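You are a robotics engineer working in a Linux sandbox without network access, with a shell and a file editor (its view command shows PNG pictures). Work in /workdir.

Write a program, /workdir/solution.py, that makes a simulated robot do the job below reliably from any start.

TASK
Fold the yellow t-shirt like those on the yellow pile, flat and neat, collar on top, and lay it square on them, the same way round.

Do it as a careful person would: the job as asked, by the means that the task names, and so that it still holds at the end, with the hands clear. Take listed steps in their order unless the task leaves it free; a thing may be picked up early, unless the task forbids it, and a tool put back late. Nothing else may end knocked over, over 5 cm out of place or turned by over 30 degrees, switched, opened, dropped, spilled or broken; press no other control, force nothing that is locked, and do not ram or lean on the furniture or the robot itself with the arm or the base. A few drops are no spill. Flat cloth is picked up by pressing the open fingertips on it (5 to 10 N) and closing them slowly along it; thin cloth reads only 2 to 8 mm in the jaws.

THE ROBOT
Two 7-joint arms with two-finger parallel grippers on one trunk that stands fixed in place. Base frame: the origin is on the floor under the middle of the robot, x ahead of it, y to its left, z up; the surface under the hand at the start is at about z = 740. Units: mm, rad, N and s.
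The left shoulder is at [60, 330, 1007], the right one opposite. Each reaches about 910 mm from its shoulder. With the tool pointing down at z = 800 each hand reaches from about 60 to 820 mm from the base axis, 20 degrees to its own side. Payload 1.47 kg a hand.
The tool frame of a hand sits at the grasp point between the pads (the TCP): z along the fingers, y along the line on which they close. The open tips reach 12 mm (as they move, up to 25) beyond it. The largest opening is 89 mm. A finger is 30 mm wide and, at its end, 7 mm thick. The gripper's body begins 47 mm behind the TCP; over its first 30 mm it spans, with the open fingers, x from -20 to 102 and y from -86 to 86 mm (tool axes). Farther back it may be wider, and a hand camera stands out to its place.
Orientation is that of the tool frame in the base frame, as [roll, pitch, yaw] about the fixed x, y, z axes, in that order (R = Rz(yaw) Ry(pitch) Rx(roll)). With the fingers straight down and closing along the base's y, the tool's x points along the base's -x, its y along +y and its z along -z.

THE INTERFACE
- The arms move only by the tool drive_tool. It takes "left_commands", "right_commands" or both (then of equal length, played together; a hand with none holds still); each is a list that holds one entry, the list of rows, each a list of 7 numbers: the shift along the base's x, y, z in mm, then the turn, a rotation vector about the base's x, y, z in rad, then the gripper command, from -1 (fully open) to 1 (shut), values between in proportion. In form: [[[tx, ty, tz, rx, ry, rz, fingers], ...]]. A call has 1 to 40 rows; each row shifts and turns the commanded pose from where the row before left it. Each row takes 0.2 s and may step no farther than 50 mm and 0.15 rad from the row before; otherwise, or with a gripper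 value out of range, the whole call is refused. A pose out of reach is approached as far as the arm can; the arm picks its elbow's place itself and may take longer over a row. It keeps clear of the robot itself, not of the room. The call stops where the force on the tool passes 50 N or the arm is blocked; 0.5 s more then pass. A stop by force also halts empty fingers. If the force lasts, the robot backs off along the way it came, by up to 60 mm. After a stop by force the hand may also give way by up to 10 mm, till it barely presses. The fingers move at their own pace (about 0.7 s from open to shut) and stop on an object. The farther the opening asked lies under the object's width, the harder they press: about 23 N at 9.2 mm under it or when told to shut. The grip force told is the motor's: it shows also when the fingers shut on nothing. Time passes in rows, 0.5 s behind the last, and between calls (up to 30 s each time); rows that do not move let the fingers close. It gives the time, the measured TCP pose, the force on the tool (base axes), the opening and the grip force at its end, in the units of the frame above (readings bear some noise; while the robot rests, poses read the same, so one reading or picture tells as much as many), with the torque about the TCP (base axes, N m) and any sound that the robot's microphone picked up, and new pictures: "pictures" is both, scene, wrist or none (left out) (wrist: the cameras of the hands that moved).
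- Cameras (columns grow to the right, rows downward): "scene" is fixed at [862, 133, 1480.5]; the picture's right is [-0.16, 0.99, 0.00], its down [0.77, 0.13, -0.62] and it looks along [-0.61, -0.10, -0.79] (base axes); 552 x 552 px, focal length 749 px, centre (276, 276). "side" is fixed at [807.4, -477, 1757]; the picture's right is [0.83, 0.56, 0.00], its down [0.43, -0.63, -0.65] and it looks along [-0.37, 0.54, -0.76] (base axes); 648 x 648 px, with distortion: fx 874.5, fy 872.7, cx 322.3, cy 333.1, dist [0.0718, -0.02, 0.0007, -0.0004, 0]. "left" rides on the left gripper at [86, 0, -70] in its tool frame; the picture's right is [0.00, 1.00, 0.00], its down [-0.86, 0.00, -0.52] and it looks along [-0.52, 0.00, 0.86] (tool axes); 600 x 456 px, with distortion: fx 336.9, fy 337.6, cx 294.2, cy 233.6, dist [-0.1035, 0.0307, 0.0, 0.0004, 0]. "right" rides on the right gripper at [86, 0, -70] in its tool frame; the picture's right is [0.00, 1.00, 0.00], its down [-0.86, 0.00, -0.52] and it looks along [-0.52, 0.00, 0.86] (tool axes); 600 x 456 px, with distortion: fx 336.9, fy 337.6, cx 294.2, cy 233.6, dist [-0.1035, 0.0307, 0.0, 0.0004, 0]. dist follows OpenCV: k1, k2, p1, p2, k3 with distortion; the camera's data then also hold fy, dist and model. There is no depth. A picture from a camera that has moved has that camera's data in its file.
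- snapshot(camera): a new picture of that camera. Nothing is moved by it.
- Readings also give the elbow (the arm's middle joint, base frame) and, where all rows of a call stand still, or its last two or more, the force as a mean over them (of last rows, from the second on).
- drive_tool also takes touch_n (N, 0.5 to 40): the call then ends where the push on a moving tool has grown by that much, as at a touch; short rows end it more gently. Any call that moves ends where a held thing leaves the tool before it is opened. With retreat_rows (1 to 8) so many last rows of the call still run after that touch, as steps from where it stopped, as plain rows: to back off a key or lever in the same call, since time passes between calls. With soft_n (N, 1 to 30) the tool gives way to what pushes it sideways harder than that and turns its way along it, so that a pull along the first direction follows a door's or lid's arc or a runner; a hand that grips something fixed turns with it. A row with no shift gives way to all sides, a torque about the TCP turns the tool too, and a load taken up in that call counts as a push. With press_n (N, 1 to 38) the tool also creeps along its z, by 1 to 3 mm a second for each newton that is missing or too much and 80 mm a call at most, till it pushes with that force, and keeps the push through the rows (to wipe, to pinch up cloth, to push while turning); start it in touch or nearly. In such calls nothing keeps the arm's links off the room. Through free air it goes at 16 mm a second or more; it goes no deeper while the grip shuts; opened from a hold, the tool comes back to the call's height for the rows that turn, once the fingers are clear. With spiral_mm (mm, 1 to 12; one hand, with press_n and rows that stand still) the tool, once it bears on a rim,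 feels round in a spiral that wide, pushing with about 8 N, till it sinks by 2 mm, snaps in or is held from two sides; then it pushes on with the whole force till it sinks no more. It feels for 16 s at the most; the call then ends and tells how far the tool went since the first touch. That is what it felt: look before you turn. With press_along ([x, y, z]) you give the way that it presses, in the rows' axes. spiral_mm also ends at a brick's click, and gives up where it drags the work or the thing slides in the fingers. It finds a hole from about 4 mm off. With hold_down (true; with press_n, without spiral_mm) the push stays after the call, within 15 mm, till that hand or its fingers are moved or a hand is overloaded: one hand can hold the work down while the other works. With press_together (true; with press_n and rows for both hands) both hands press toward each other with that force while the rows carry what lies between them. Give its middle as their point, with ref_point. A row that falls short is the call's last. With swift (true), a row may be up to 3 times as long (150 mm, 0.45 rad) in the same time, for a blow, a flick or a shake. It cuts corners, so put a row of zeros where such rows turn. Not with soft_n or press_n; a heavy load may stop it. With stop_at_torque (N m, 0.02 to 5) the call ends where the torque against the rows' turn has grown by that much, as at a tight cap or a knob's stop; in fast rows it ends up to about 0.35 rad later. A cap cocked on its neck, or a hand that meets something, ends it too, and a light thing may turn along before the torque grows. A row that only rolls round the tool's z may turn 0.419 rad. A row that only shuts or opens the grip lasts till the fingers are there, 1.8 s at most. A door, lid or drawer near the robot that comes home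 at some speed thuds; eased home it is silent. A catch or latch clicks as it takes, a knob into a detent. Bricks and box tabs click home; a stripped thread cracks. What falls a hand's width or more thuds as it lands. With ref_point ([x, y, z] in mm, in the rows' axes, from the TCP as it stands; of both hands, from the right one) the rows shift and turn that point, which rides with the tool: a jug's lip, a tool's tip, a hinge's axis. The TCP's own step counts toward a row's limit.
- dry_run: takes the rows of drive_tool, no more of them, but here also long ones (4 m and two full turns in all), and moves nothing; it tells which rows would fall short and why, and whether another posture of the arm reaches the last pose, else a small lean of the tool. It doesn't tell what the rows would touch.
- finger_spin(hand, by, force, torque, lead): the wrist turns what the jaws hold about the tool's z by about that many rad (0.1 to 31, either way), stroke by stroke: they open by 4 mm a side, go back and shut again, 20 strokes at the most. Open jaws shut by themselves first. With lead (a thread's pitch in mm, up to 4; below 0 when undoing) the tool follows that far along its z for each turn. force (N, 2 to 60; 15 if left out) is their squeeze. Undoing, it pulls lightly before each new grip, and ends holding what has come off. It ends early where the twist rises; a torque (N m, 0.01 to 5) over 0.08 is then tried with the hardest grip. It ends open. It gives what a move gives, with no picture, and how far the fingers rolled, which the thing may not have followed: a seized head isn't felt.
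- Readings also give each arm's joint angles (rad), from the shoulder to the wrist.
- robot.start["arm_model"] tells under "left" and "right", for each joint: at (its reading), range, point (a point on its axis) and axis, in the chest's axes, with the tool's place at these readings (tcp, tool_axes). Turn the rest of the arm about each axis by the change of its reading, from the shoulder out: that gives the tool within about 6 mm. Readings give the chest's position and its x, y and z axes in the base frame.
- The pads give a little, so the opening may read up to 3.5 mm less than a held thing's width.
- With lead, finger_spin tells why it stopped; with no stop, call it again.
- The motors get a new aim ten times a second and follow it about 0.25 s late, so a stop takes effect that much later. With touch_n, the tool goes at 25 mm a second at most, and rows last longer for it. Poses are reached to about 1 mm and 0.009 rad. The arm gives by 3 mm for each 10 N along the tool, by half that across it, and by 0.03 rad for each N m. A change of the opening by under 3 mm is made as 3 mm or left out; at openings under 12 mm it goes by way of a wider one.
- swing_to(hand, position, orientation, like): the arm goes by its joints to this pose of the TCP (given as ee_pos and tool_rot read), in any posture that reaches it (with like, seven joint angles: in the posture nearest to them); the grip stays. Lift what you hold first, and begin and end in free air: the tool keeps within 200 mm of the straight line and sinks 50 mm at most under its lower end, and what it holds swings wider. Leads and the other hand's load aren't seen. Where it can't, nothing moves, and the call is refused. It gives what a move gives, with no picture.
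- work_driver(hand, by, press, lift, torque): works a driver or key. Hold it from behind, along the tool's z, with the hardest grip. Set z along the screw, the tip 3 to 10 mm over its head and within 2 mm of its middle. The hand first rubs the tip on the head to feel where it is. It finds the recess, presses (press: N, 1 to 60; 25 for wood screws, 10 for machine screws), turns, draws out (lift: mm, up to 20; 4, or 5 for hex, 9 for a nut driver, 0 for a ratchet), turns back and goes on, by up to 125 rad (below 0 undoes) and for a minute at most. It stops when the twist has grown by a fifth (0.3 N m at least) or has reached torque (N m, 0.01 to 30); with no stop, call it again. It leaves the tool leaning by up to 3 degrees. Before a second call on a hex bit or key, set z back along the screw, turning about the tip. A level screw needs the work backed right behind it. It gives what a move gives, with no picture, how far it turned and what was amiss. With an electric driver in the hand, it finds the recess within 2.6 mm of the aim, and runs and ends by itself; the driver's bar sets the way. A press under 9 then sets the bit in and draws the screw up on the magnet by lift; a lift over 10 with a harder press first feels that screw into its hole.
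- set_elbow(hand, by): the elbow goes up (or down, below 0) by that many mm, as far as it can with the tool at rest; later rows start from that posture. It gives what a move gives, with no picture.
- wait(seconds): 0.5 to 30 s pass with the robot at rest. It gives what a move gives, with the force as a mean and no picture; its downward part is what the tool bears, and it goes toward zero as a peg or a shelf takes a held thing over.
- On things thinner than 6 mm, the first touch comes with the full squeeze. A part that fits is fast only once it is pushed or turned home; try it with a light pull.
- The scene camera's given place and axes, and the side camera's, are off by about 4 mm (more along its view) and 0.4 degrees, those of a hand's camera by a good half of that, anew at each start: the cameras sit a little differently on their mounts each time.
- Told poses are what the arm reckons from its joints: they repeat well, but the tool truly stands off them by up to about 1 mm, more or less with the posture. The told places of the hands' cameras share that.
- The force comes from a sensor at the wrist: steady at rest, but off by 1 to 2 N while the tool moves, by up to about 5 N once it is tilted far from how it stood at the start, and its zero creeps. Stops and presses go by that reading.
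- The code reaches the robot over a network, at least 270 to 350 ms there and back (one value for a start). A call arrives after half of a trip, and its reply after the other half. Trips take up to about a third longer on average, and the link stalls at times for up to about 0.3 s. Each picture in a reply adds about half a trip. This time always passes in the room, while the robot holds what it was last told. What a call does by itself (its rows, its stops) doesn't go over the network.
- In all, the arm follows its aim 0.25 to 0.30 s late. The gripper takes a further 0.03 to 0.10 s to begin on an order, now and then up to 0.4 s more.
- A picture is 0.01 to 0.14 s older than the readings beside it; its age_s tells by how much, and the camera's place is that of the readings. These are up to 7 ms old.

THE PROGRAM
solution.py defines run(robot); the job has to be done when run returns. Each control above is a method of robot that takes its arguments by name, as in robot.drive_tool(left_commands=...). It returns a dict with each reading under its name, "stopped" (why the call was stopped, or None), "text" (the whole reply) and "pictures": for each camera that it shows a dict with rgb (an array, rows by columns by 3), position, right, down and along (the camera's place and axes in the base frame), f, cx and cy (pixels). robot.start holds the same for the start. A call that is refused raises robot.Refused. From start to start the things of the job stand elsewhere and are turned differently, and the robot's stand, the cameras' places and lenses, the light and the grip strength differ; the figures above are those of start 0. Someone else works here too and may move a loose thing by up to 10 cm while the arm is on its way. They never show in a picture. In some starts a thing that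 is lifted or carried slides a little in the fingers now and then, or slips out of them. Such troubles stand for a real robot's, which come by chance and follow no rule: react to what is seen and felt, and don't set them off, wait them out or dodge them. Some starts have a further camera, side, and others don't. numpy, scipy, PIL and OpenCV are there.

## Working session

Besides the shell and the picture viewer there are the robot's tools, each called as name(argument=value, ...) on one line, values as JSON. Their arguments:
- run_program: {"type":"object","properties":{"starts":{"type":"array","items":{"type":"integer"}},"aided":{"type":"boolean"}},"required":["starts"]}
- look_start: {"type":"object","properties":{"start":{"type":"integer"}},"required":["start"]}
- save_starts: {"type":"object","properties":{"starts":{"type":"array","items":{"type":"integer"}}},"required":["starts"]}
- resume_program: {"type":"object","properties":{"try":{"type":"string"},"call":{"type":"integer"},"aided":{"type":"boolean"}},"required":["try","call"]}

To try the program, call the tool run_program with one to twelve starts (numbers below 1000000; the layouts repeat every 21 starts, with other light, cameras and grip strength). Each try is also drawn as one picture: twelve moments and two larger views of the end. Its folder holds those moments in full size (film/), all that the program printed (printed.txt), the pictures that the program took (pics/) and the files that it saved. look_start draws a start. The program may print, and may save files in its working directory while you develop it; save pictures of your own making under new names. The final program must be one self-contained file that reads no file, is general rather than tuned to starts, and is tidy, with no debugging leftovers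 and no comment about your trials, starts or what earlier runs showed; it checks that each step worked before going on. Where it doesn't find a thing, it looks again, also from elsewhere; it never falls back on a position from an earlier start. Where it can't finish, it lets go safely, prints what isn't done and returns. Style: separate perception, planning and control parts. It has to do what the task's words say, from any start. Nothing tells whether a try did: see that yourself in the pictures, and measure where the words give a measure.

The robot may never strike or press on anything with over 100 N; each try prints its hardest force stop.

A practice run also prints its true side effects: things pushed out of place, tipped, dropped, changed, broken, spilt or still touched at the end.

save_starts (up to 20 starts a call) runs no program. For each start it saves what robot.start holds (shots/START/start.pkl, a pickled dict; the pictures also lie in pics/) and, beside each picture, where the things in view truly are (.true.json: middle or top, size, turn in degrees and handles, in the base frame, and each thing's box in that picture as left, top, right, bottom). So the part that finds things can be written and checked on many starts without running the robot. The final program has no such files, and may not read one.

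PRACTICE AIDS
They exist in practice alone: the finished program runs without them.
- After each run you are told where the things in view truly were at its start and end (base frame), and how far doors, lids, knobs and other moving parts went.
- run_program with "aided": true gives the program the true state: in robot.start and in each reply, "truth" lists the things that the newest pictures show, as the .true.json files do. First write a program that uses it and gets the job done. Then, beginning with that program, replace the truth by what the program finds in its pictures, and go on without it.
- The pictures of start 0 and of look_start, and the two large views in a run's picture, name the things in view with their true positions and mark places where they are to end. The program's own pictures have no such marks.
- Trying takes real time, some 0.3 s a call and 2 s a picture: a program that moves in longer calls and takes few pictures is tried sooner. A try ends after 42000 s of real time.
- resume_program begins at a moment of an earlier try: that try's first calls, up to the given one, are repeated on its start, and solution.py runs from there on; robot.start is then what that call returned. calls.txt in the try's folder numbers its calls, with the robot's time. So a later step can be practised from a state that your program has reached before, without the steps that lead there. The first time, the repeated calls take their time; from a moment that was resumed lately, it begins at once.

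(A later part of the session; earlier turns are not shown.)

```bash
cd /workdir; cat src/d_ctrl.py
```

```text
# ======================================================================================
# Control
# ======================================================================================

PINCH_OPEN, SHUT = 34.0, 0.0
PINCH_FORCE = 6.0
HOVER = 110.0
ELBOW_UP = [0.0, -0.3, 0.0, 1.3, 0.0, 1.2, 0.0]


class Arms:
    """Moves the hands through poses and reads their sensors."""

    def __init__(self, robot, table):
        self.robot, self.table, self.reading = robot, table, robot.start
        self.jaws = {hand: WIDE_OPEN for hand in HANDS}

    # ---- sensing

    def tcp(self, hand):
        return np.array(self.reading[hand + "_ee_pos"], float)

    def axes(self, hand):
        return Rotation.from_euler("xyz", self.reading[hand + "_tool_rot"]).as_matrix()

    def tip(self, hand):
        return self.tcp(hand) + FINGERTIP * self.axes(hand)[:, 2]

    def pose(self, hand):
        axes, tip = self.axes(hand), self.tip(hand)
        lean = unit(complex(*axes[:2, 2])) * np.arccos(np.clip(-axes[2, 2], -1, 1))
        yaw = unit(complex(*Rotation.from_rotvec([-lean.imag, lean.real, 0]).apply(axes[:, 0])[:2]))
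        level = Pose(complex(*tip[:2]), 0.0, yaw, lean)
        return Pose(level.point, tip[2] - level.tip(axes)[2], yaw, lean)

    def stance(self, hands=HANDS):
        return {hand: self.pose(hand) for hand in hands}

    def opening(self, hand):
        return self.reading[hand + "_gripper_width"]

    def holds(self, hand):
        return self.jaws[hand] == SHUT and self.opening(hand) > 0.7

    def swivel(self, hand):
        """How far the elbow stands to the left of the upright plane through shoulder and wrist."""
        wrist = complex(*(self.tip(hand) - HAND_LENGTH * self.axes(hand)[:, 2])[:2]) - SHOULDERS[hand]
        return np.imag((complex(*self.reading[hand + "_elbow"][:2]) - SHOULDERS[hand]) / unit(wrist))

    def is_wound(self, hand):
        """Whether the upper arm or the forearm is twisted far about itself."""
        joints = self.reading[hand + "_joint angles"]
        return max(abs(joints[2]), abs(joints[4])) > 1.6

    def photo(self, hand):
        picture = self.robot.snapshot(camera=hand)["pictures"][hand]
        return Photo(picture, self.tcp(hand), self.axes(hand), self.opening(hand))

    # ---- moving

    def swing(self, hand, pose):
        """Go to a pose by the joints, ending with the elbow up and the wrist unwound."""
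        axes = pose.axes()
        self.reading = self.robot.swing_to(hand=hand, position=(pose.tip(axes) - FINGERTIP * axes[:, 2]).tolist(),
                                           orientation=Rotation.from_matrix(axes).as_euler("xyz").tolist(), like=ELBOW_UP)
        if self.reading["stopped"]:
            raise Setback(f"a swing was stopped: {self.reading['stopped']}")

    def raise_elbows(self, hands):
        """Bring elbows back up that have sunk to the side."""
        for hand in hands:
            beside_wall = self.table.off_walls(1j * self.reading[hand + "_elbow"][1]) < 150
            if abs(self.swivel(hand)) > (40 if beside_wall else 110):
                note("swivel", float(self.swivel(hand)))
                self.reading = self.robot.set_elbow(hand=hand, by=120)
                note("swivel", float(self.swivel(hand)))

    def drive(self, rows, **options):
        """Play rows of (shift, turn) for each hand, with the jaws as they are set; gives why they were stopped."""
        by_wall = any(self.table.off_walls(SHOULDERS[hand]) < 260 for hand in rows)
        count = P["chunk"] if by_wall and not options else 40  # short calls let the elbows be watched
        for first in range(0, len(next(iter(rows.values()))), count):
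            self.raise_elbows(rows)
            commands = {hand + "_commands": [[[*map(float, row), command(self.jaws[hand])] for row in steps[first:first + count]]]
                        for hand, steps in rows.items()}
            self.reading = self.robot.drive_tool(**commands, **options)
            if self.reading["stopped"]:
                break
        return self.reading["stopped"]

    def rows_through(self, stances, paces):
        """Rows that lead the fingertips straight from stance to stance, so many mm in each row."""
        now = {hand: (self.tip(hand), self.axes(hand)) for hand in stances[0]}
        rows = {hand: [] for hand in now}
        for stance, pace in zip(stances, np.broadcast_to(paces, len(stances))):
            goal = {hand: (pose.tip(pose.axes()), pose.axes()) for hand, pose in stance.items()}
            shifts = {hand: goal[hand][0] - now[hand][0] for hand in now}
            turns = {hand: Rotation.from_matrix(goal[hand][1] @ now[hand][1].T).as_rotvec() for hand in now}
            count = max(int(np.ceil(max(np.linalg.norm(shifts[hand]) / pace, np.linalg.norm(turns[hand]) / 0.14, 0.1))) for hand in now)
            for hand, (tip, axes) in now.items():
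                shares = np.linspace(0, 1, count + 1)[:, None]
                tcps = tip + shares * shifts[hand] - FINGERTIP * Rotation.from_rotvec(shares * turns[hand]).apply(axes[:, 2])
                rows[hand] += [np.append(shift, turns[hand] / count) for shift in np.diff(tcps, axis=0)]
            now = goal
        return rows

    def follow(self, stances, paces=45.0, jaws=None, touch=None):
        """Move through stances; with touch, gives whether that force ended the move early."""
        if jaws is not None:
            self.jaws.update({hand: jaws for hand in stances[0]})
        stopped = self.drive(self.rows_through(stances, paces), **({"touch_n": touch} if touch else {}))
        if stopped and touch:
            return True
        if stopped:
            raise Setback(f"a move was stopped: {stopped}")
        for hand, pose in stances[-1].items():
            if np.linalg.norm(pose.tip(pose.axes()) - self.tip(hand)) > 15:
                raise Setback(f"the {hand} hand fell short of its goal")
        return False

    def travel(self, stance, jaws):
        """Bring empty hands to a stance in free air, by the joints if the straight way is barred."""
        try:
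            self.follow([stance], jaws=jaws)
        except Setback:
            for poses in ({hand: rest_pose(hand) for hand in HANDS}, stance):
                for hand, pose in poses.items():
                    self.swing(hand, pose)
        for hand, pose in stance.items():
            if self.is_wound(hand):
                with suppress(self.robot.Refused):
                    self.swing(hand, pose)

    # ---- handling cloth

    def pinch(self, stance, opening, thickness, shift=0j):
        """From above, press the open fingertips on the cloth and shut them, shifting the hands meanwhile."""
        self.follow([raised(stance, thickness + 45)], jaws=opening)
        self.follow([raised(stance, thickness)], 10, touch=10)
        openings = np.concatenate([np.full(P["still"], opening), np.linspace(opening, SHUT, P["shut"] + 1)[1:]])
        shifts = -np.diff(openings, prepend=opening) / opening * shift
        rises = np.diff(np.maximum.accumulate(finger_reach(openings)), prepend=finger_reach(opening)) * P["rise"]
        rows = [np.column_stack([pairs(shifts), rises, np.zeros((len(rises), 3)), command(openings)]).tolist()]
        self.jaws.update({hand: SHUT for hand in stance})
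        self.reading = self.robot.drive_tool(**{hand + "_commands": rows for hand in stance}, press_n=PINCH_FORCE, press_along=[0, 0, -1])
        if self.reading["stopped"] or not all(self.holds(hand) for hand in stance):
            raise Setback("a pinch took no cloth")

    def carry(self, stances, paces):
        """Move with cloth in the fingers and make sure that it is still there."""
        self.follow(stances, paces)
        if not all(self.holds(hand) for hand in stances[0]):
            raise Setback("the cloth slipped out of the fingers")

    def release(self, stance, away, stroke):
        """Open the fingers, stroke what they held flat in the given direction and lift them."""
        half = 0.5 * PINCH_OPEN
        with suppress(Setback):
            self.follow([raised(stance, 0, away * half)], 6, jaws=PINCH_OPEN)
            self.follow([raised(stance, by, away * max(stroke + on, half)) for by, on in ((2, 0), (30, 8), (HOVER, 8))], [12, 20, 45])
        self.lift(stance)

    def push(self, stances):
        """From above the first stance, lower the open fingers and lead them through the stances; then lift them."""
        self.follow([raised(stances[0], 70)])
        if self.follow(stances[:1], 10, touch=8) and self.pose(*stances[0]).height > 5:
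            raise Setback("something lies beside the pile")
        if self.follow(stances[1:-1], 10, touch=15):
            raise Setback("the pile does not slide")
        self.follow([stances[-1], raised(stances[-1], HOVER + 10)], [10, 30])

    def lift(self, hands):
        """Open these hands and raise them, a little towards their shoulders, until they are clear of the table's things."""
        for hand in hands:
            pose = self.pose(hand)
            if self.jaws[hand] == SHUT:
                self.jaws[hand] = PINCH_OPEN
                self.drive({hand: [np.zeros(6)]})
            if pose.height < HOVER - 10:
                with suppress(Setback):
                    self.follow([raised({hand: pose}, 25), raised({hand: pose}, HOVER + 20 - pose.height, 25 * unit(SHOULDERS[hand] - pose.point))], 20)


def command(opening):
    return 1 - 2 * opening / WIDE_OPEN


def raised(stance, by, shift=0j):
    return {hand: Pose(pose.point + shift, pose.height + by, pose.yaw, pose.lean) for hand, pose in stance.items()}
```

```bash
cd /workdir; cat src/e_job.py; cat dev/x3.py
```

```text
# ======================================================================================
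# The job
# ======================================================================================

LOOK_HEIGHT, CLOSE_HEIGHT = 570.0, 440.0


class Job:
    """Looks at the shirt, takes the step that its state calls for, and looks again."""

    def __init__(self, robot):
        self.table = Table()
        self.arms = Arms(robot, self.table)
        self.plan = None
        self.cloth = None
        self.near = 550 + 100j  # where to look for the shirt
        self.meant = None       # the form that the last fold was to give
        self.passes = []        # the holds by which the shirt has been spread
        self.last_grips = []    # where the hands last laid it down
        self.setbacks = 0       # in a row
        self.home = None        # where the pile stood before it was slid
        self.top = None         # how the shirt lies on the pile, in the pile's frame, once it does

    # ---- looking

    def photo_of(self, target, height=LOOK_HEIGHT):
        """A picture from above; the other hand keeps out of the way."""
        hand = looking_hand(self.table, target, height)
        self.arms.travel({h: look_pose(h, target, height) if h == hand else rest_pose(h) for h in HANDS}, WIDE_OPEN)
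        self.arms.drive({hand: [np.zeros(6)]})
        photo = self.arms.photo(hand)
        self.table.add(photo.top_view(0))
        return photo

    def survey(self):
        """Find the table and the pile, and roughly the shirt."""
        for hand in HANDS:
            self.arms.swing(hand, look_pose(hand, 540 + 0.88j * SHOULDERS[hand].imag, LOOK_HEIGHT))
        photos = [self.arms.photo(hand) for hand in HANDS]
        for photo in photos:
            self.table.add(photo.top_view(0))
        for target in (720 - 400j, 720 + 0j, 720 + 400j, 450 - 550j, 450 + 550j, 400 + 0j):
            piles = [pile for photo in photos for pile in find_piles(photo, self.table)]
            if piles:
                break
            photos.append(self.photo_of(target))
        else:
            raise Setback("the pile is not to be seen")
        self.plan = Planner(self.table, piles[0])
        cloth = Cloth(photos, self.table, self.plan.pile)
        self.near = cloth.middle if cloth.found else self.near

    def pile_in(self, photo):
        """The pile as this picture shows it, or None."""
        if self.top:
            seen = find_top(photo, self.table, self.plan.pile)
            return seen and Frame(seen.world(self.top.local(0)), seen.turn / self.top.turn)
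        return next((pile for pile in find_piles(photo, self.table) if abs(pile.origin - self.plan.pile.origin) < 140), None)

    def find_pile(self):
        """Look at the pile again, as it may have been moved; gives False if something covers it."""
        for height in (CLOSE_HEIGHT, LOOK_HEIGHT):
            pile = self.pile_in(self.photo_of(self.plan.pile.origin, height))
            if pile is not None:
                self.plan.pile = pile
                return True
        return False

    def look(self):
        """See the whole shirt, from more places if one picture does not show all of it."""
        photos, target = [], self.near
        elsewhere = [450 + 0j, 500 + 400j, 500 - 400j, 800 + 200j, 800 - 200j]
        while len(photos) < 6:
            photos.append(self.photo_of(target))
            self.cloth = Cloth(photos, self.table, self.plan.pile)
            if not self.cloth.found:
                target = elsewhere[(len(photos) - 1) % len(elsewhere)]
            elif len(self.cloth.unseen) >= 5:
                target = (self.cloth.unseen[len(self.cloth.unseen) // 2] + self.cloth.middle) / 2
            else:
                break
        if self.cloth.found:
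            self.near = self.cloth.middle

    # ---- taking hold and letting go

    def inset(self):
        """How far inside its edge the cloth is taken; it varies after a setback."""
        return P["fold_inset"] + 6.0 * (self.setbacks % 3)

    def hover(self, stance, opening):
        idle = {hand: rest_pose(hand) for hand in HANDS if hand not in stance}
        above = {hand: raised(stance, HOVER + 60, 30 * unit(SHOULDERS[hand] - pose.point))[hand] for hand, pose in stance.items()}
        self.arms.travel({**above, **idle}, opening)
        self.arms.follow([raised(stance, HOVER)])

    def take(self, stance, opening=PINCH_OPEN, thickness=5.0, shift=0j):
        """Pinch the cloth, after a look from close by that it still lies there."""
        self.hover(stance, opening)
        if not all(self.cloth.still_at(self.arms.photo(hand), pose.point) for hand, pose in stance.items()):
            raise Setback("the shirt has been moved")
        self.arms.pinch(stance, opening, thickness, shift)

    def put_down(self, hand, avoid=None):
        """Lay what one hand holds on a free part of the table."""
        pose, spot = self.arms.pose(hand), self.plan.free_spot(hand, avoid)
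        along = 1j * unit(spot - SHOULDERS[hand]) * np.sign(SHOULDERS[hand].imag)
        above = {hand: spot - 100 * along}, 430.0
        route = [({hand: pose.point}, max(pose.height, 200.0), 1)]
        route += glide(route[0][:2], above) + glide(above, ({hand: spot + 100 * along}, 50.0))
        self.near, self.meant = spot, None
        _, stances = self.plan.carry({hand: pose}, route)
        if stances:
            self.arms.follow(stances, 35)
        self.arms.lift([hand])

    def let_go(self):
        """Put down whatever still hangs in the fingers, and lift the open hands."""
        holding = [hand for hand in HANDS if self.arms.holds(hand) and self.arms.pose(hand).height > 130][:1]
        others = [hand for hand in HANDS if hand not in holding]
        with suppress(Setback, self.arms.robot.Refused):
            self.arms.lift(others)
            for hand in holding:
                self.arms.follow([{other: rest_pose(other) for other in others}])
                self.put_down(hand)
        with suppress(Setback, self.arms.robot.Refused):
            self.arms.lift(HANDS)

    def fetch(self, points, height=0.0, avoid=None):
        """Take the shirt with one hand at whichever of these points suits best, and put it on a free spot."""
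        cost, stance = cheapest(self.plan.pinch({hand: point}, {hand: unit(point - SHOULDERS[hand])}, height)
                                for hand in HANDS for point in points)
        if not np.isfinite(cost):
            raise Setback("the shirt is out of reach")
        self.hover(stance, P["tip_open"])
        self.arms.pinch(stance, P["tip_open"], 25.0)
        self.passes, self.last_grips = [], []
        self.put_down(*stance, avoid)

    # ---- sliding the pile

    def slide_pile(self, wish):
        """Slide the pile to where it serves a wish clearly better; gives False if it stays."""
        home = self.home or self.plan.pile
        way = self.plan.push(wish, home, self.cloth if self.cloth.found and not self.top else None)
        if way is None:
            return False
        hand, push = way
        note("push", hand, push.start, push.pile(1.0))
        stances = [{hand: pose} for pose in push.poses(hand, 9)]
        self.hover(stances[0], WIDE_OPEN)
        self.home, self.plan.pile = home, push.pile(0.5)
        self.arms.push(stances)
        self.plan.pile = push.pile(1.0)
        return True

    def return_pile(self):
        """Slide the pile towards where it stood; gives True once it is there."""
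        if self.home is None:
            return True
        self.find_pile()
        if not self.top:
            self.look()
        note("home", self.plan.pile, self.home)
        if self.plan.pile.is_near(self.home, 25, 0.2):
            return True
        if self.slide_pile(lambda piles: (piles.off(self.home)[0] / 15) ** 2 + (piles.off(self.home)[1] / 0.15) ** 2):
            return False
        near = self.plan.pile.is_near(self.home, 45, 0.45)
        if not near and not self.top and self.cloth.found:
            self.fetch(self.cloth.inner_points(), avoid=self.home)
        return near

    # ---- spreading

    def holds(self):
        """The holds that the shirt offers, by the hem first and then by the shoulders."""
        cloth, inset, holds = self.cloth, self.inset(), {}
        if self.meant:
            corners = np.array([cloth.corner_grip(self.meant.frame, side, inset + 5 + 1j * inset) for side in (1, -1)])
            return {"hem": hem_hold(self.meant.frame.world(corners), inset, 0.0)} if abs(corners[0] - corners[1]) > 100 else {}
        face = -1 if cloth.face_up else 1
        hem = cloth.hem(self.last_grips if self.passes[-1:] == ["tips"] else ())
        if hem is not None:
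            corners = np.array(hem) + unit(hem[0] - hem[1]) * both_sides(-inset - 5 + 1j * inset)
            holds["hem"] = hem_hold(corners[::face], inset, 20.0)
        neck = cloth.neck(hem)
        for arc in SHOULDER_ARCS if neck else ():
            index = cloth.onward(neck[0], np.array([1, -1]) * (arc - neck[1]))
            holds["shoulders"] = shoulder_hold((cloth.along(index) + inset * cloth.inward(index))[::face], arc, inset)
            if self.table.margin(holds["shoulders"].grips).min() > 20:
                break
        return holds

    def spread(self, flat):
        """Lift the shirt by the best hold that it offers and lay it down flatter.

        Hem and shoulders take turns, as each takes out the tucks that the other keeps in.
        """
        holds = self.holds()
        for name in sorted(holds, key=lambda name: self.passes[-1:] == [name]):
            if self.passes[-2:] != 2 * [name] or flat:
                cost, site, stance, flight, descent = self.plan.spreading(holds[name])
                note("way", name, cost, site)
                if np.isfinite(cost):
                    note("chosen", name)
                    self.take(stance)
                    self.passes.append(name)
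                    return self.lay(holds[name], site, flight, descent)
        stances = self.far_tips() if self.passes[-3:] != 3 * ["tips"] else None
        return self.shake_out(stances) if stances else self.fetch(self.cloth.inner_points())

    def far_tips(self):
        """The stances that take and lift two corners of the outline, far apart and far from the last grips; or None."""
        cloth, plan = self.cloth, self.plan
        tips = cloth.along(cloth.tips(0.55))
        grips = tips + (self.inset() + 2) * unit(cloth.middle - tips)
        merits = [0.05 * np.sum(np.abs(MAP[cloth.mask] - tip) < 40) + 0.5 * min((abs(tip - grip) for grip in self.last_grips), default=0)
                  for tip in tips]
        ways = []
        for i, j in permutations(range(len(tips)), 2):
            span = abs(grips[i] - grips[j])
            cost = 15 * plan.pair_cost(grips[i], grips[j]) - min(span, 300) - merits[i] - merits[j]
            if span > 150 and np.isfinite(cost):
                ways.append((cost, span, {"left": grips[i], "right": grips[j]}))
        for _, span, points in sorted(ways, key=lambda way: way[0])[:8]:
            rise = plan.rise(points, span, 490.0)
            apart = plan.rise(points, 440.0, 490.0)[-1][:2]
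            _, stances = plan.handle(points, unit(points["left"] - points["right"]), rise + [(*apart, 1)])
            if stances:
                return stances[:-1]
        return None

    def shake_out(self, stances):
        """Lift the shirt by two corners of its outline, stretch it and lay it down."""
        self.take(stances[0], P["tip_open"], 8.0)
        self.passes.append("tips")
        self.meant = None
        self.arms.carry(stances[1:], 35)
        hold = loose_hold(self.stretch(stances[-1]) / 2)
        cost, site, flight, descent = self.plan.spreading_held(hold, self.arms.stance())
        note("tips", cost, site, float(hold.place.real))
        if not np.isfinite(cost):
            raise Setback("there is no room to lay the shirt down")
        self.plan.tried.append(site)
        self.lay(hold, site, flight, descent)

    def stretch(self, stance):
        """Draw the hands apart until the cloth is taut; gives how far apart they may be."""
        middle = (stance["left"].point + stance["right"].point) / 2
        apart = {"left": raised(stance, 0, middle + 255j - stance["left"].point)["left"],
                 "right": raised(stance, 0, middle - 255j - stance["right"].point)["right"]}
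        taut = self.arms.follow([apart], 5, touch=2.4)
        if not all(self.arms.holds(hand) for hand in HANDS):
            raise Setback("the cloth slipped out of the fingers")
        return abs(self.arms.pose("left").point - self.arms.pose("right").point) - (14 if taut else 0)

    def lay(self, hold, site, flight, descent):
        """Let the hanging shirt touch the table with its lower end, and draw it out flat."""
        self.near, self.meant = site.world(hold.footprint.mean()), None
        self.arms.carry(flight, [35] * (len(flight) - 1) + [20])
        self.arms.carry(descent, P["pace"])
        self.arms.release(descent[-1], site.turn * hold.lead, P["sweep"])
        self.last_grips = [pose.point for pose in descent[-1].values()]

    # ---- folding

    def next_folds(self, form):
        """The folds that may come next, with the forms that they give."""
        cloth, frame, inset = self.cloth, form.frame, self.inset()
        if len(form.folded) == 2:
            return [(cross_fold([cloth.corner_grip(frame, side, inset + 4 + 1j * inset) for side in (1, -1)]), form)]
        return [(side_fold(side, cloth.corner_grip(frame, side, inset + 18j), cloth.sleeve_grip(frame, side, inset + 3)),
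                 replace(form, folded=form.folded + (side,))) for side in (1, -1) if side not in form.folded]

    def fold(self, form):
        """Make the next fold; gives False if the hands cannot make all that are to come where the shirt lies."""
        ways = [(*self.plan.fold(fold, form.frame), fold, meant) for fold, meant in self.next_folds(form)]
        note("folds", [way[0] for way in ways])
        cost, stances, fold, meant = max(ways, key=lambda way: way[0])
        if not form.folded:
            cost += self.plan.fold(USUAL_FOLDS[-1], form.frame)[0] + self.plan.hold_cost(form.frame, USUAL_SPINE, 1)
        if not np.isfinite(cost):
            return False
        across = form.frame.turn * fold.across
        self.take(stances[0], thickness=5.0 + 2.5 * len(form.folded) * (len(form.folded) - 1), shift=across * PINCH_OPEN / 2)
        self.meant = meant
        self.arms.carry(stances[1:], 15)
        self.arms.release(stances[-1], across, fold.stroke)
        return True

    # ---- laying it on the pile

    def deliver(self, form):
        """Lift the folded shirt by its spine and lay it on the pile; gives False if it is out of reach."""
        frame = self.cloth.middle_line(form)
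        grips = np.array([self.cloth.corner_grip(frame, side, 22 + 1j * (self.inset() + 2)) for side in (1, -1)])
        cost, pinch, flight, descent = self.plan.delivery(frame, grips, form.length)
        note("delivery", cost)
        if not np.isfinite(cost):
            return False
        self.take(pinch[0], P["spine_open"], 20.0)
        self.arms.carry(flight, 30)
        self.meant, self.passes = None, []
        if self.pile_moved():
            over = self.plan.landing(grips, form.length)[0]
            now = {hand: pose.point for hand, pose in flight[-1].items()}, over[1]
            _, descent = self.plan.carry(flight[-1], glide(now, over) + self.plan.descent(grips, form.length))
            if not descent:
                raise Setback("the pile has been moved out of reach")
        self.arms.carry(descent, 15)
        self.arms.release(descent[-1], -1j * self.plan.pile.turn, P["sweep"])
        return True

    def pile_moved(self):
        """Whether the cameras of the hands that hang over the pile see it in a new place."""
        piles = [pile for pile in (self.pile_in(self.arms.photo(hand)) for hand in HANDS) if pile is not None]
        note("piles", [self.plan.pile.local(pile.origin) for pile in piles])
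        moved = bool(piles) and all(abs(pile.origin - self.plan.pile.origin) > 12 for pile in piles)
        if moved:
            self.plan.pile = Frame(np.mean([pile.origin for pile in piles]), unit(np.mean([pile.turn for pile in piles])))
        return moved

    def lies_on_pile(self):
        """Whether the shirt on top of the pile shows its print in the right place and keeps within the edges."""
        pile = self.plan.pile
        for height in (CLOSE_HEIGHT, LOOK_HEIGHT):
            photo = self.photo_of(pile.origin, height)
            top = find_top(photo, self.table, pile)
            if top:
                off, askew = pile.local(top.origin), np.angle(top.turn / pile.turn)
                note("top", off, float(np.degrees(askew)), [overhang(photo, self.table, pile, a) for a in (0, 4, 8, 12)])
                if (abs(off.real) < 15 and -5 < off.imag < 30 and abs(askew) < 0.12 and overhang(photo, self.table, pile, 8) < 150
                        or P.get("halt")):
                    self.top = Frame(off, top.turn / pile.turn)
                return self.top is not None
        return False

    def take_off_pile(self):
        self.fetch(self.plan.pile.world(np.array([0, 50j, -50j])), PILE_HEIGHT)

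    # ---- one step after the other

    def advance(self):
        """Look, and take the next step; gives True once the shirt lies on the pile."""
        if self.plan is None:
            self.survey()
        self.find_pile()
        self.look()
        if not self.cloth.found:
            self.take_off_pile()
            return False
        form = self.cloth.form(self.meant)
        note("form", *([form.frame, form.length, str(list(form.folded) or {})] if form else []))
        if form is not None and not self.cloth.face_up and self.setbacks < 4:
            if not form.doubled:
                if self.fold(form):
                    return False
            elif self.slide_pile(self.plan.landing_cost):
                return False
            elif self.deliver(form):
                if self.lies_on_pile():
                    return True
                self.take_off_pile()
                return False
        if form and not self.cloth.face_up:
            self.plan.tried.append(form.frame)
        if self.setbacks % 3 == 2 or self.meant and len(self.meant.folded) == 2 and self.cloth.area < 60000:
            self.fetch(self.cloth.inner_points())
        elif self.setbacks or not self.slide_pile(self.plan.room_cost):
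            self.spread(form is not None and not form.folded)
        return False

    def repeat(self, step, most):
        """Take a step again and again, also after setbacks, until it tells that its work is done."""
        self.setbacks = 0
        for _ in range(most):
            try:
                if step():
                    return True
                self.setbacks = 0
            except (Setback, self.arms.robot.Refused) as trouble:
                print("Setback:", trouble)
                self.setbacks += 1
                self.let_go()
        return False


def run(robot):
    job = Job(robot)
    folded = job.repeat(job.advance, P["rounds"])
    returned = job.repeat(job.return_pile, 5)
    if not folded:
        print("Not done: the shirt does not lie folded on the pile.")
    if not returned:
        print("Not done: the pile does not stand where it stood.")
    if folded and returned:
        print("Done: the shirt lies folded on the pile.")
def stub(robot, pile, front, walls):
    job=Job(robot); T=job.table
    T.top=hull_mask(np.array([front-620j,front+750j,1150+750j,1150-620j])); T.margins=depth_in(T.top); T.front=front; T.walls=walls
    job.plan=Planner(T,pile); return job
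def truth(job,label,hand="left"):
    t=job.arms.robot.snapshot(camera=hand).get("truth") or []
    t=t["things"] if isinstance(t,dict) else t
    loc=lambda q:_short(complex(job.plan.pile.local(complex(*q[:2]))))
    note(label,"tips",*[loc(job.arms.tip(h)) for h in HANDS],*[job.arms.pose(h) for h in HANDS])
    for x in t:
        if "school" in x["name"]: note("TRUTH",label,*[loc(q) for q in x["corners"]],"own",*[loc(q) for q in x["own_corners"]],"neck",loc(x["neck"]),"top",float(x["top_z"]))
def exp(robot):
    job=stub(robot,Frame(615.2-67.8j,np.exp(1j*np.radians(-57.4))),364.,(-844.,752.)); a=job.arms; plan=job.plan
    a.jaws={h:SHUT for h in HANDS}
    grips=np.array([69-183j,-69-183j]); L=198.; away=-1j*plan.pile.turn
    truth(job,"hang")
    _,descent=plan.carry(a.stance(),plan.descent(grips,L))
    for k,mode in enumerate(["steps","plain","plain","steps"]):
        a.carry(descent,15); truth(job,"laid")
        st=descent[-1]
        if mode=="steps":
            a.follow([raised(st,0,away*17)],6,jaws=PINCH_OPEN); truth(job,"opened")
            a.follow([raised(st,by,away*d) for by,d in ((2,40),(30,48),(HOVER,48))],[12,20,45]); truth(job,"swept")
        else:
            a.follow([raised(st,0,0j)],6,jaws=PINCH_OPEN); a.drive({h:[np.zeros(6)] for h in HANDS}); truth(job,"opened")
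            a.follow([raised(st,30),raised(st,HOVER)],[10,45]); truth(job,"lifted")
        job.top=None; job.lies_on_pile()
        if k==3: break
        pts={h:p.point+away*4 for h,p in st.items()}
        over=plan.landing(grips,L)[0]; down=plan.descent(grips,L)
        up=[(pts,PILE_HEIGHT+40.,1)]+glide((pts,PILE_HEIGHT+40.),over,120.)
        cost,sts=plan.handle(pts,plan.pile.turn,up+down,askew=0.55,height=PILE_HEIGHT)
        note("again",cost)
        job.hover(sts[0],44.); a.pinch(sts[0],44.,20.); a.carry(sts[1:-len(down)],25); truth(job,"hang"); descent=sts[-len(down):]
def variant(robot):
    global _run
    P.update(halt=True); _run=exp
```

```bash
cd /workdir; ls runs/021_start21 runs/021_start21/pics runs/021_start21/film | head -80; cat dev/pp.py; cat dev/pk.py; sed -n 275,292p src/c_plan.py
```

```text
runs/021_start21:
calls.txt
film
film.png
log.txt
p01_left.pkl
p02_left.pkl
p03_left.pkl
p04_left.pkl
p05_right.pkl
p06_left.pkl
p07_left.pkl
p08_left.pkl
p09_left.pkl
p10_right.pkl
p11_left.pkl
p12_left.pkl
p13_left.pkl
p14_left.pkl
p15_right.pkl
p16_left.pkl
p17_left.pkl
p18_left.pkl
p19_left.pkl
p20_right.pkl
pics
printed.txt
solution.py

runs/021_start21/film:
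00_0s.png
01_28s.png
02_57s.png
03_81s.png
04_114s.png
05_149s.png
06_183s.png
07_235s.png
08_296s.png
09_378s.png
10_477s.png
11_579s.png

runs/021_start21/pics:
212_left.json
212_left.png
214_left.json
214_left.png
216_left.json
216_left.png
218_left.json
218_left.png
223_right.json
223_right.png
232_left.json
232_left.png
234_left.json
234_left.png
237_left.json
237_left.png
239_left.json
239_left.png
242_right.json
242_right.png
250_left.json
250_left.png
252_left.json
252_left.png
256_left.json
256_left.png
258_left.json
258_left.png
261_right.json
261_right.png
269_left.json
269_left.png
271_left.json
271_left.png
273_left.json
273_left.png
"""pp.py cols width run/pNN ... : raw pictures"""
import sys,pickle,glob,cv2,numpy as np
sys.path.insert(0,'dev')
from mont import mont
ims=[];lab=[]
for a in sys.argv[3:]:
    for f in sorted(glob.glob('runs/'+a+'*.pkl')):
        ims.append(pickle.load(open(f,'rb'))[0]['rgb'][...,::-1].copy());lab.append(f[5:-4])
cv2.imwrite('view/a.png',mont(ims,int(sys.argv[1]),int(sys.argv[2]),lab))
"""pk.py run_start... : the strip and the packet on the table in the fold frame, and the packet on the pile"""
exec(open('dev/cl.py').read())
ims=[];lab=[]
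for d in sys.argv[1:]:
    d='runs/'+d;W=world(d);L=looks(d);txt=open(d+'/log.txt').read().split('\n');last=None;F=None;seq=[]
    for i,l in enumerate(txt):
        if 'snap' in l: last=l.split()[2]
        m=re.match(r'form F\[\((-?\d+),(-?\d+)\) (-?\d+)\] (\S+) (.*)',l)
        if m:
            F=Frame(complex(int(m[1]),int(m[2])),np.exp(1j*np.radians(int(m[3]))))
            if m[5]=='{}': seq=[]
            seq.append((last,F,float(m[4])))
        if '> deliver' in l:
            grips=[complex(int(a),int(b)) for a,b in re.findall(r'P\[\((-?\d+),(-?\d+)\)',txt[i+2])]
            for f,F,n in [seq[0],seq[2],seq[-1]]:
                ph,t=load(f'{d}/{f}.pkl');s=[x for x in things(t or []) if 'school' in x['name']]
                dots=[complex(*q[:2]) for q in s[0]['own_corners']+[s[0]['neck']]] if s else []
                if n>300: ims.append(draw(ph,F,250+250j,.76,[(F.world(np.array([0,-430j])),(255,255,255))],dots=dots,c0=-215j,h=10))
                else: ims.append(draw(ph,F,146+146j,1.3,[(F.world(np.array([0,-230j])),(255,255,255)),(np.array(grips),(255,0,0))],dots=dots,c0=-105j,h=20))
                lab.append(d[5:]+' '+f[:3])
        m=re.match(r'\s*top \(',l)
        if m:
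            ph,t=load(f'{d}/{last}.pkl');j=max(k for k in range(i) if '> find_pile' in txt[k]);g=next(x.split()[2] for x in txt[j:] if 'snap' in x)
            pile=find_piles(load(f'{d}/{g}.pkl')[0],W[0])[0];s=[x for x in things(t or []) if 'school' in x['name']]
            ims.append(draw(ph,pile,146+146j,1.3,[(pile.world(PILE_RIM),(255,255,255))],h=70,dots=[complex(*q[:2]) for q in s[0]['own_corners']+[s[0]['neck']]] if s else []));lab.append(l.strip()[:24])
cv2.imwrite('view/a.png',mont(ims,4,380,lab))
    @staticmethod
    def stance(choices):
        """The cost and the best pose for each hand out of its options, with the arms clear of each other."""
        if len(choices) == 1:
            (hand, (poses, _, cost)), = choices.items()
            return cost[0], {hand: poses[0]}
        (lefts, a, cost_a), (rights, b, cost_b) = choices["left"], choices["right"]
        gaps = cdist(a.reshape(-1, 3), b.reshape(-1, 3)).reshape(*a.shape[:2], *b.shape[:2]) - RADII[:, None, None] - RADII
        cost = cost_a[:, None] + cost_b + penalty(-gaps.min((1, 3)), -60, -22)
        i, j = np.unravel_index(np.argmin(cost), cost.shape)
        return cost[i, j], {"left": lefts[i], "right": rights[j]}

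    def pinch(self, points, ridges, height=0.0, askew=1.3):
        """The cost and the stance of pinching up pleats, with the cameras on the sides that the ridges point to."""
        turns, tilts = (a.ravel() for a in np.meshgrid(BEARINGS[np.abs(np.angle(BEARINGS)) < askew + 0.1],
                                                       [-0.2, 0.0, 0.2, 0.35, 0.5, 0.65, 0.8]))
        cost = (turns.imag / 0.7) ** 2 + ((tilts - 0.3) / 0.9) ** 2
        return self.stance({hand: self.options(hand, Pose(point, height, ridges[hand] * turns, ridges[hand] * turns * tilts),
```

```bash
cd /workdir; grep -E "TRUTH|top |delivery|offs|flat" runs/020_start2[146]/log.txt runs/020_start31/log.txt | cut -c1-330
```

```text
runs/020_start21/log.txt:flat 0.09 433.38 315.85 9.55 1384.00
runs/020_start21/log.txt:flat 0.06 436.03 322.01 4.12 264.00
runs/020_start21/log.txt:offs 434.10 [-1 1 0 4 6 4 2 2]
runs/020_start21/log.txt:offs 434.61 [-2 2 2 4 6 8 10 12] [-5 -2 -4 -2 -2 -3 -3 -5]
runs/020_start21/log.txt:offs 200.00 [-1 0 0 0 0 1 4 5] [-1 -2 -1 0 0 -1 0 1]
runs/020_start21/log.txt:offs 198.23 [1 0 1 2 2 3 4 6] [-3 -4 -3 -2 -2 -3 -2 1]
runs/020_start21/log.txt:  delivery 1.12
runs/020_start21/log.txt:  top (-14,-4) 15.04 [1120.00 508.00 164.00 0.00]
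runs/020_start21/log.txt:TRUTH corners (84,96) (-102,64) (-78,-115) (87,-89) own (-47,44) (35,80) (-9,13) (-70,-3) neck (-20,86) top 822.00
runs/020_start24/log.txt:flat 0.03 427.55 318.01 7.31 376.00
runs/020_start24/log.txt:flat 0.03 423.21 316.02 3.96 396.00
runs/020_start24/log.txt:offs 431.22 [-15 -7 -4 0 1 2 2 -1]
runs/020_start24/log.txt:offs 432.39 [-13 -7 -4 0 1 2 3 0] [0 0 -2 -3 -4 -8 -9 -12]
runs/020_start24/log.txt:offs 196.19 [-4 -1 2 3 4 4 6 5] [1 1 -1 -2 -3 -5 -7 -8]
runs/020_start24/log.txt:offs 198.27 [-4 -1 2 4 5 5 6 5] [1 0 -1 -2 -3 -6 -7 -9]
runs/020_start24/log.txt:  delivery 1.33
runs/020_start24/log.txt:  top (-9,10) 2.92 [0.00 0.00 0.00 0.00]
runs/020_start24/log.txt:TRUTH corners (81,94) (-84,99) (-82,-104) (77,-89) own (-39,78) (23,83) (57,32) (-54,40) neck (-6,100) top 823.00
runs/020_start26/log.txt:flat 0.20 411.66 241.50 50.69 2192.00
runs/020_start26/log.txt:flat 0.08 431.89 318.02 7.11 428.00
runs/020_start26/log.txt:offs 434.00 [4 4 2 4 4 4 0 -4]
runs/020_start26/log.txt:offs 434.00 [4 4 2 4 4 4 0 -4] [-8 -7 -7 -2 -4 -3 -3 -8]
runs/020_start26/log.txt:offs 206.00 [4 5 6 4 3 2 2 3] [-8 -7 -6 -5 -4 -4 -2 -1]
runs/020_start26/log.txt:  delivery 1.25
runs/020_start26/log.txt:  top (-7,22) 9.46 [344.00 0.00 0.00 0.00]
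runs/020_start26/log.txt:TRUTH corners (79,119) (-103,90) (-71,-114) (82,-98) own (-52,65) (44,69) (50,26) (-33,33) neck (-6,114) top 822.00
runs/020_start31/log.txt:flat 0.13 433.23 322.28 5.44 2448.00
runs/020_start31/log.txt:flat 0.05 428.11 322.49 7.24 492.00
runs/020_start31/log.txt:offs 439.36 [-6 -6 -6 -3 -2 -3 -5 -7]
runs/020_start31/log.txt:offs 440.32 [-8 -8 -8 -5 -4 -6 -7 -10] [2 2 -1 0 2 3 3 -1]
runs/020_start31/log.txt:offs 206.43 [-9 -8 -5 -4 -1 2 5 8] [4 4 3 0 -2 -4 -7 -9]
runs/020_start31/log.txt:  delivery 1.16
runs/020_start31/log.txt:  top (-1,9) 0.73 [0.00 0.00 0.00 0.00]
runs/020_start31/log.txt:TRUTH corners (85,104) (-78,104) (-77,-109) (74,-102) own (-35,81) (31,85) (37,30) (-40,13) neck (-3,102) top 818.00
```

```bash
cd /workdir; python dev/pk.py 020_start21 020_start24 020_start26 020_start31
```

```text
(no output)
```

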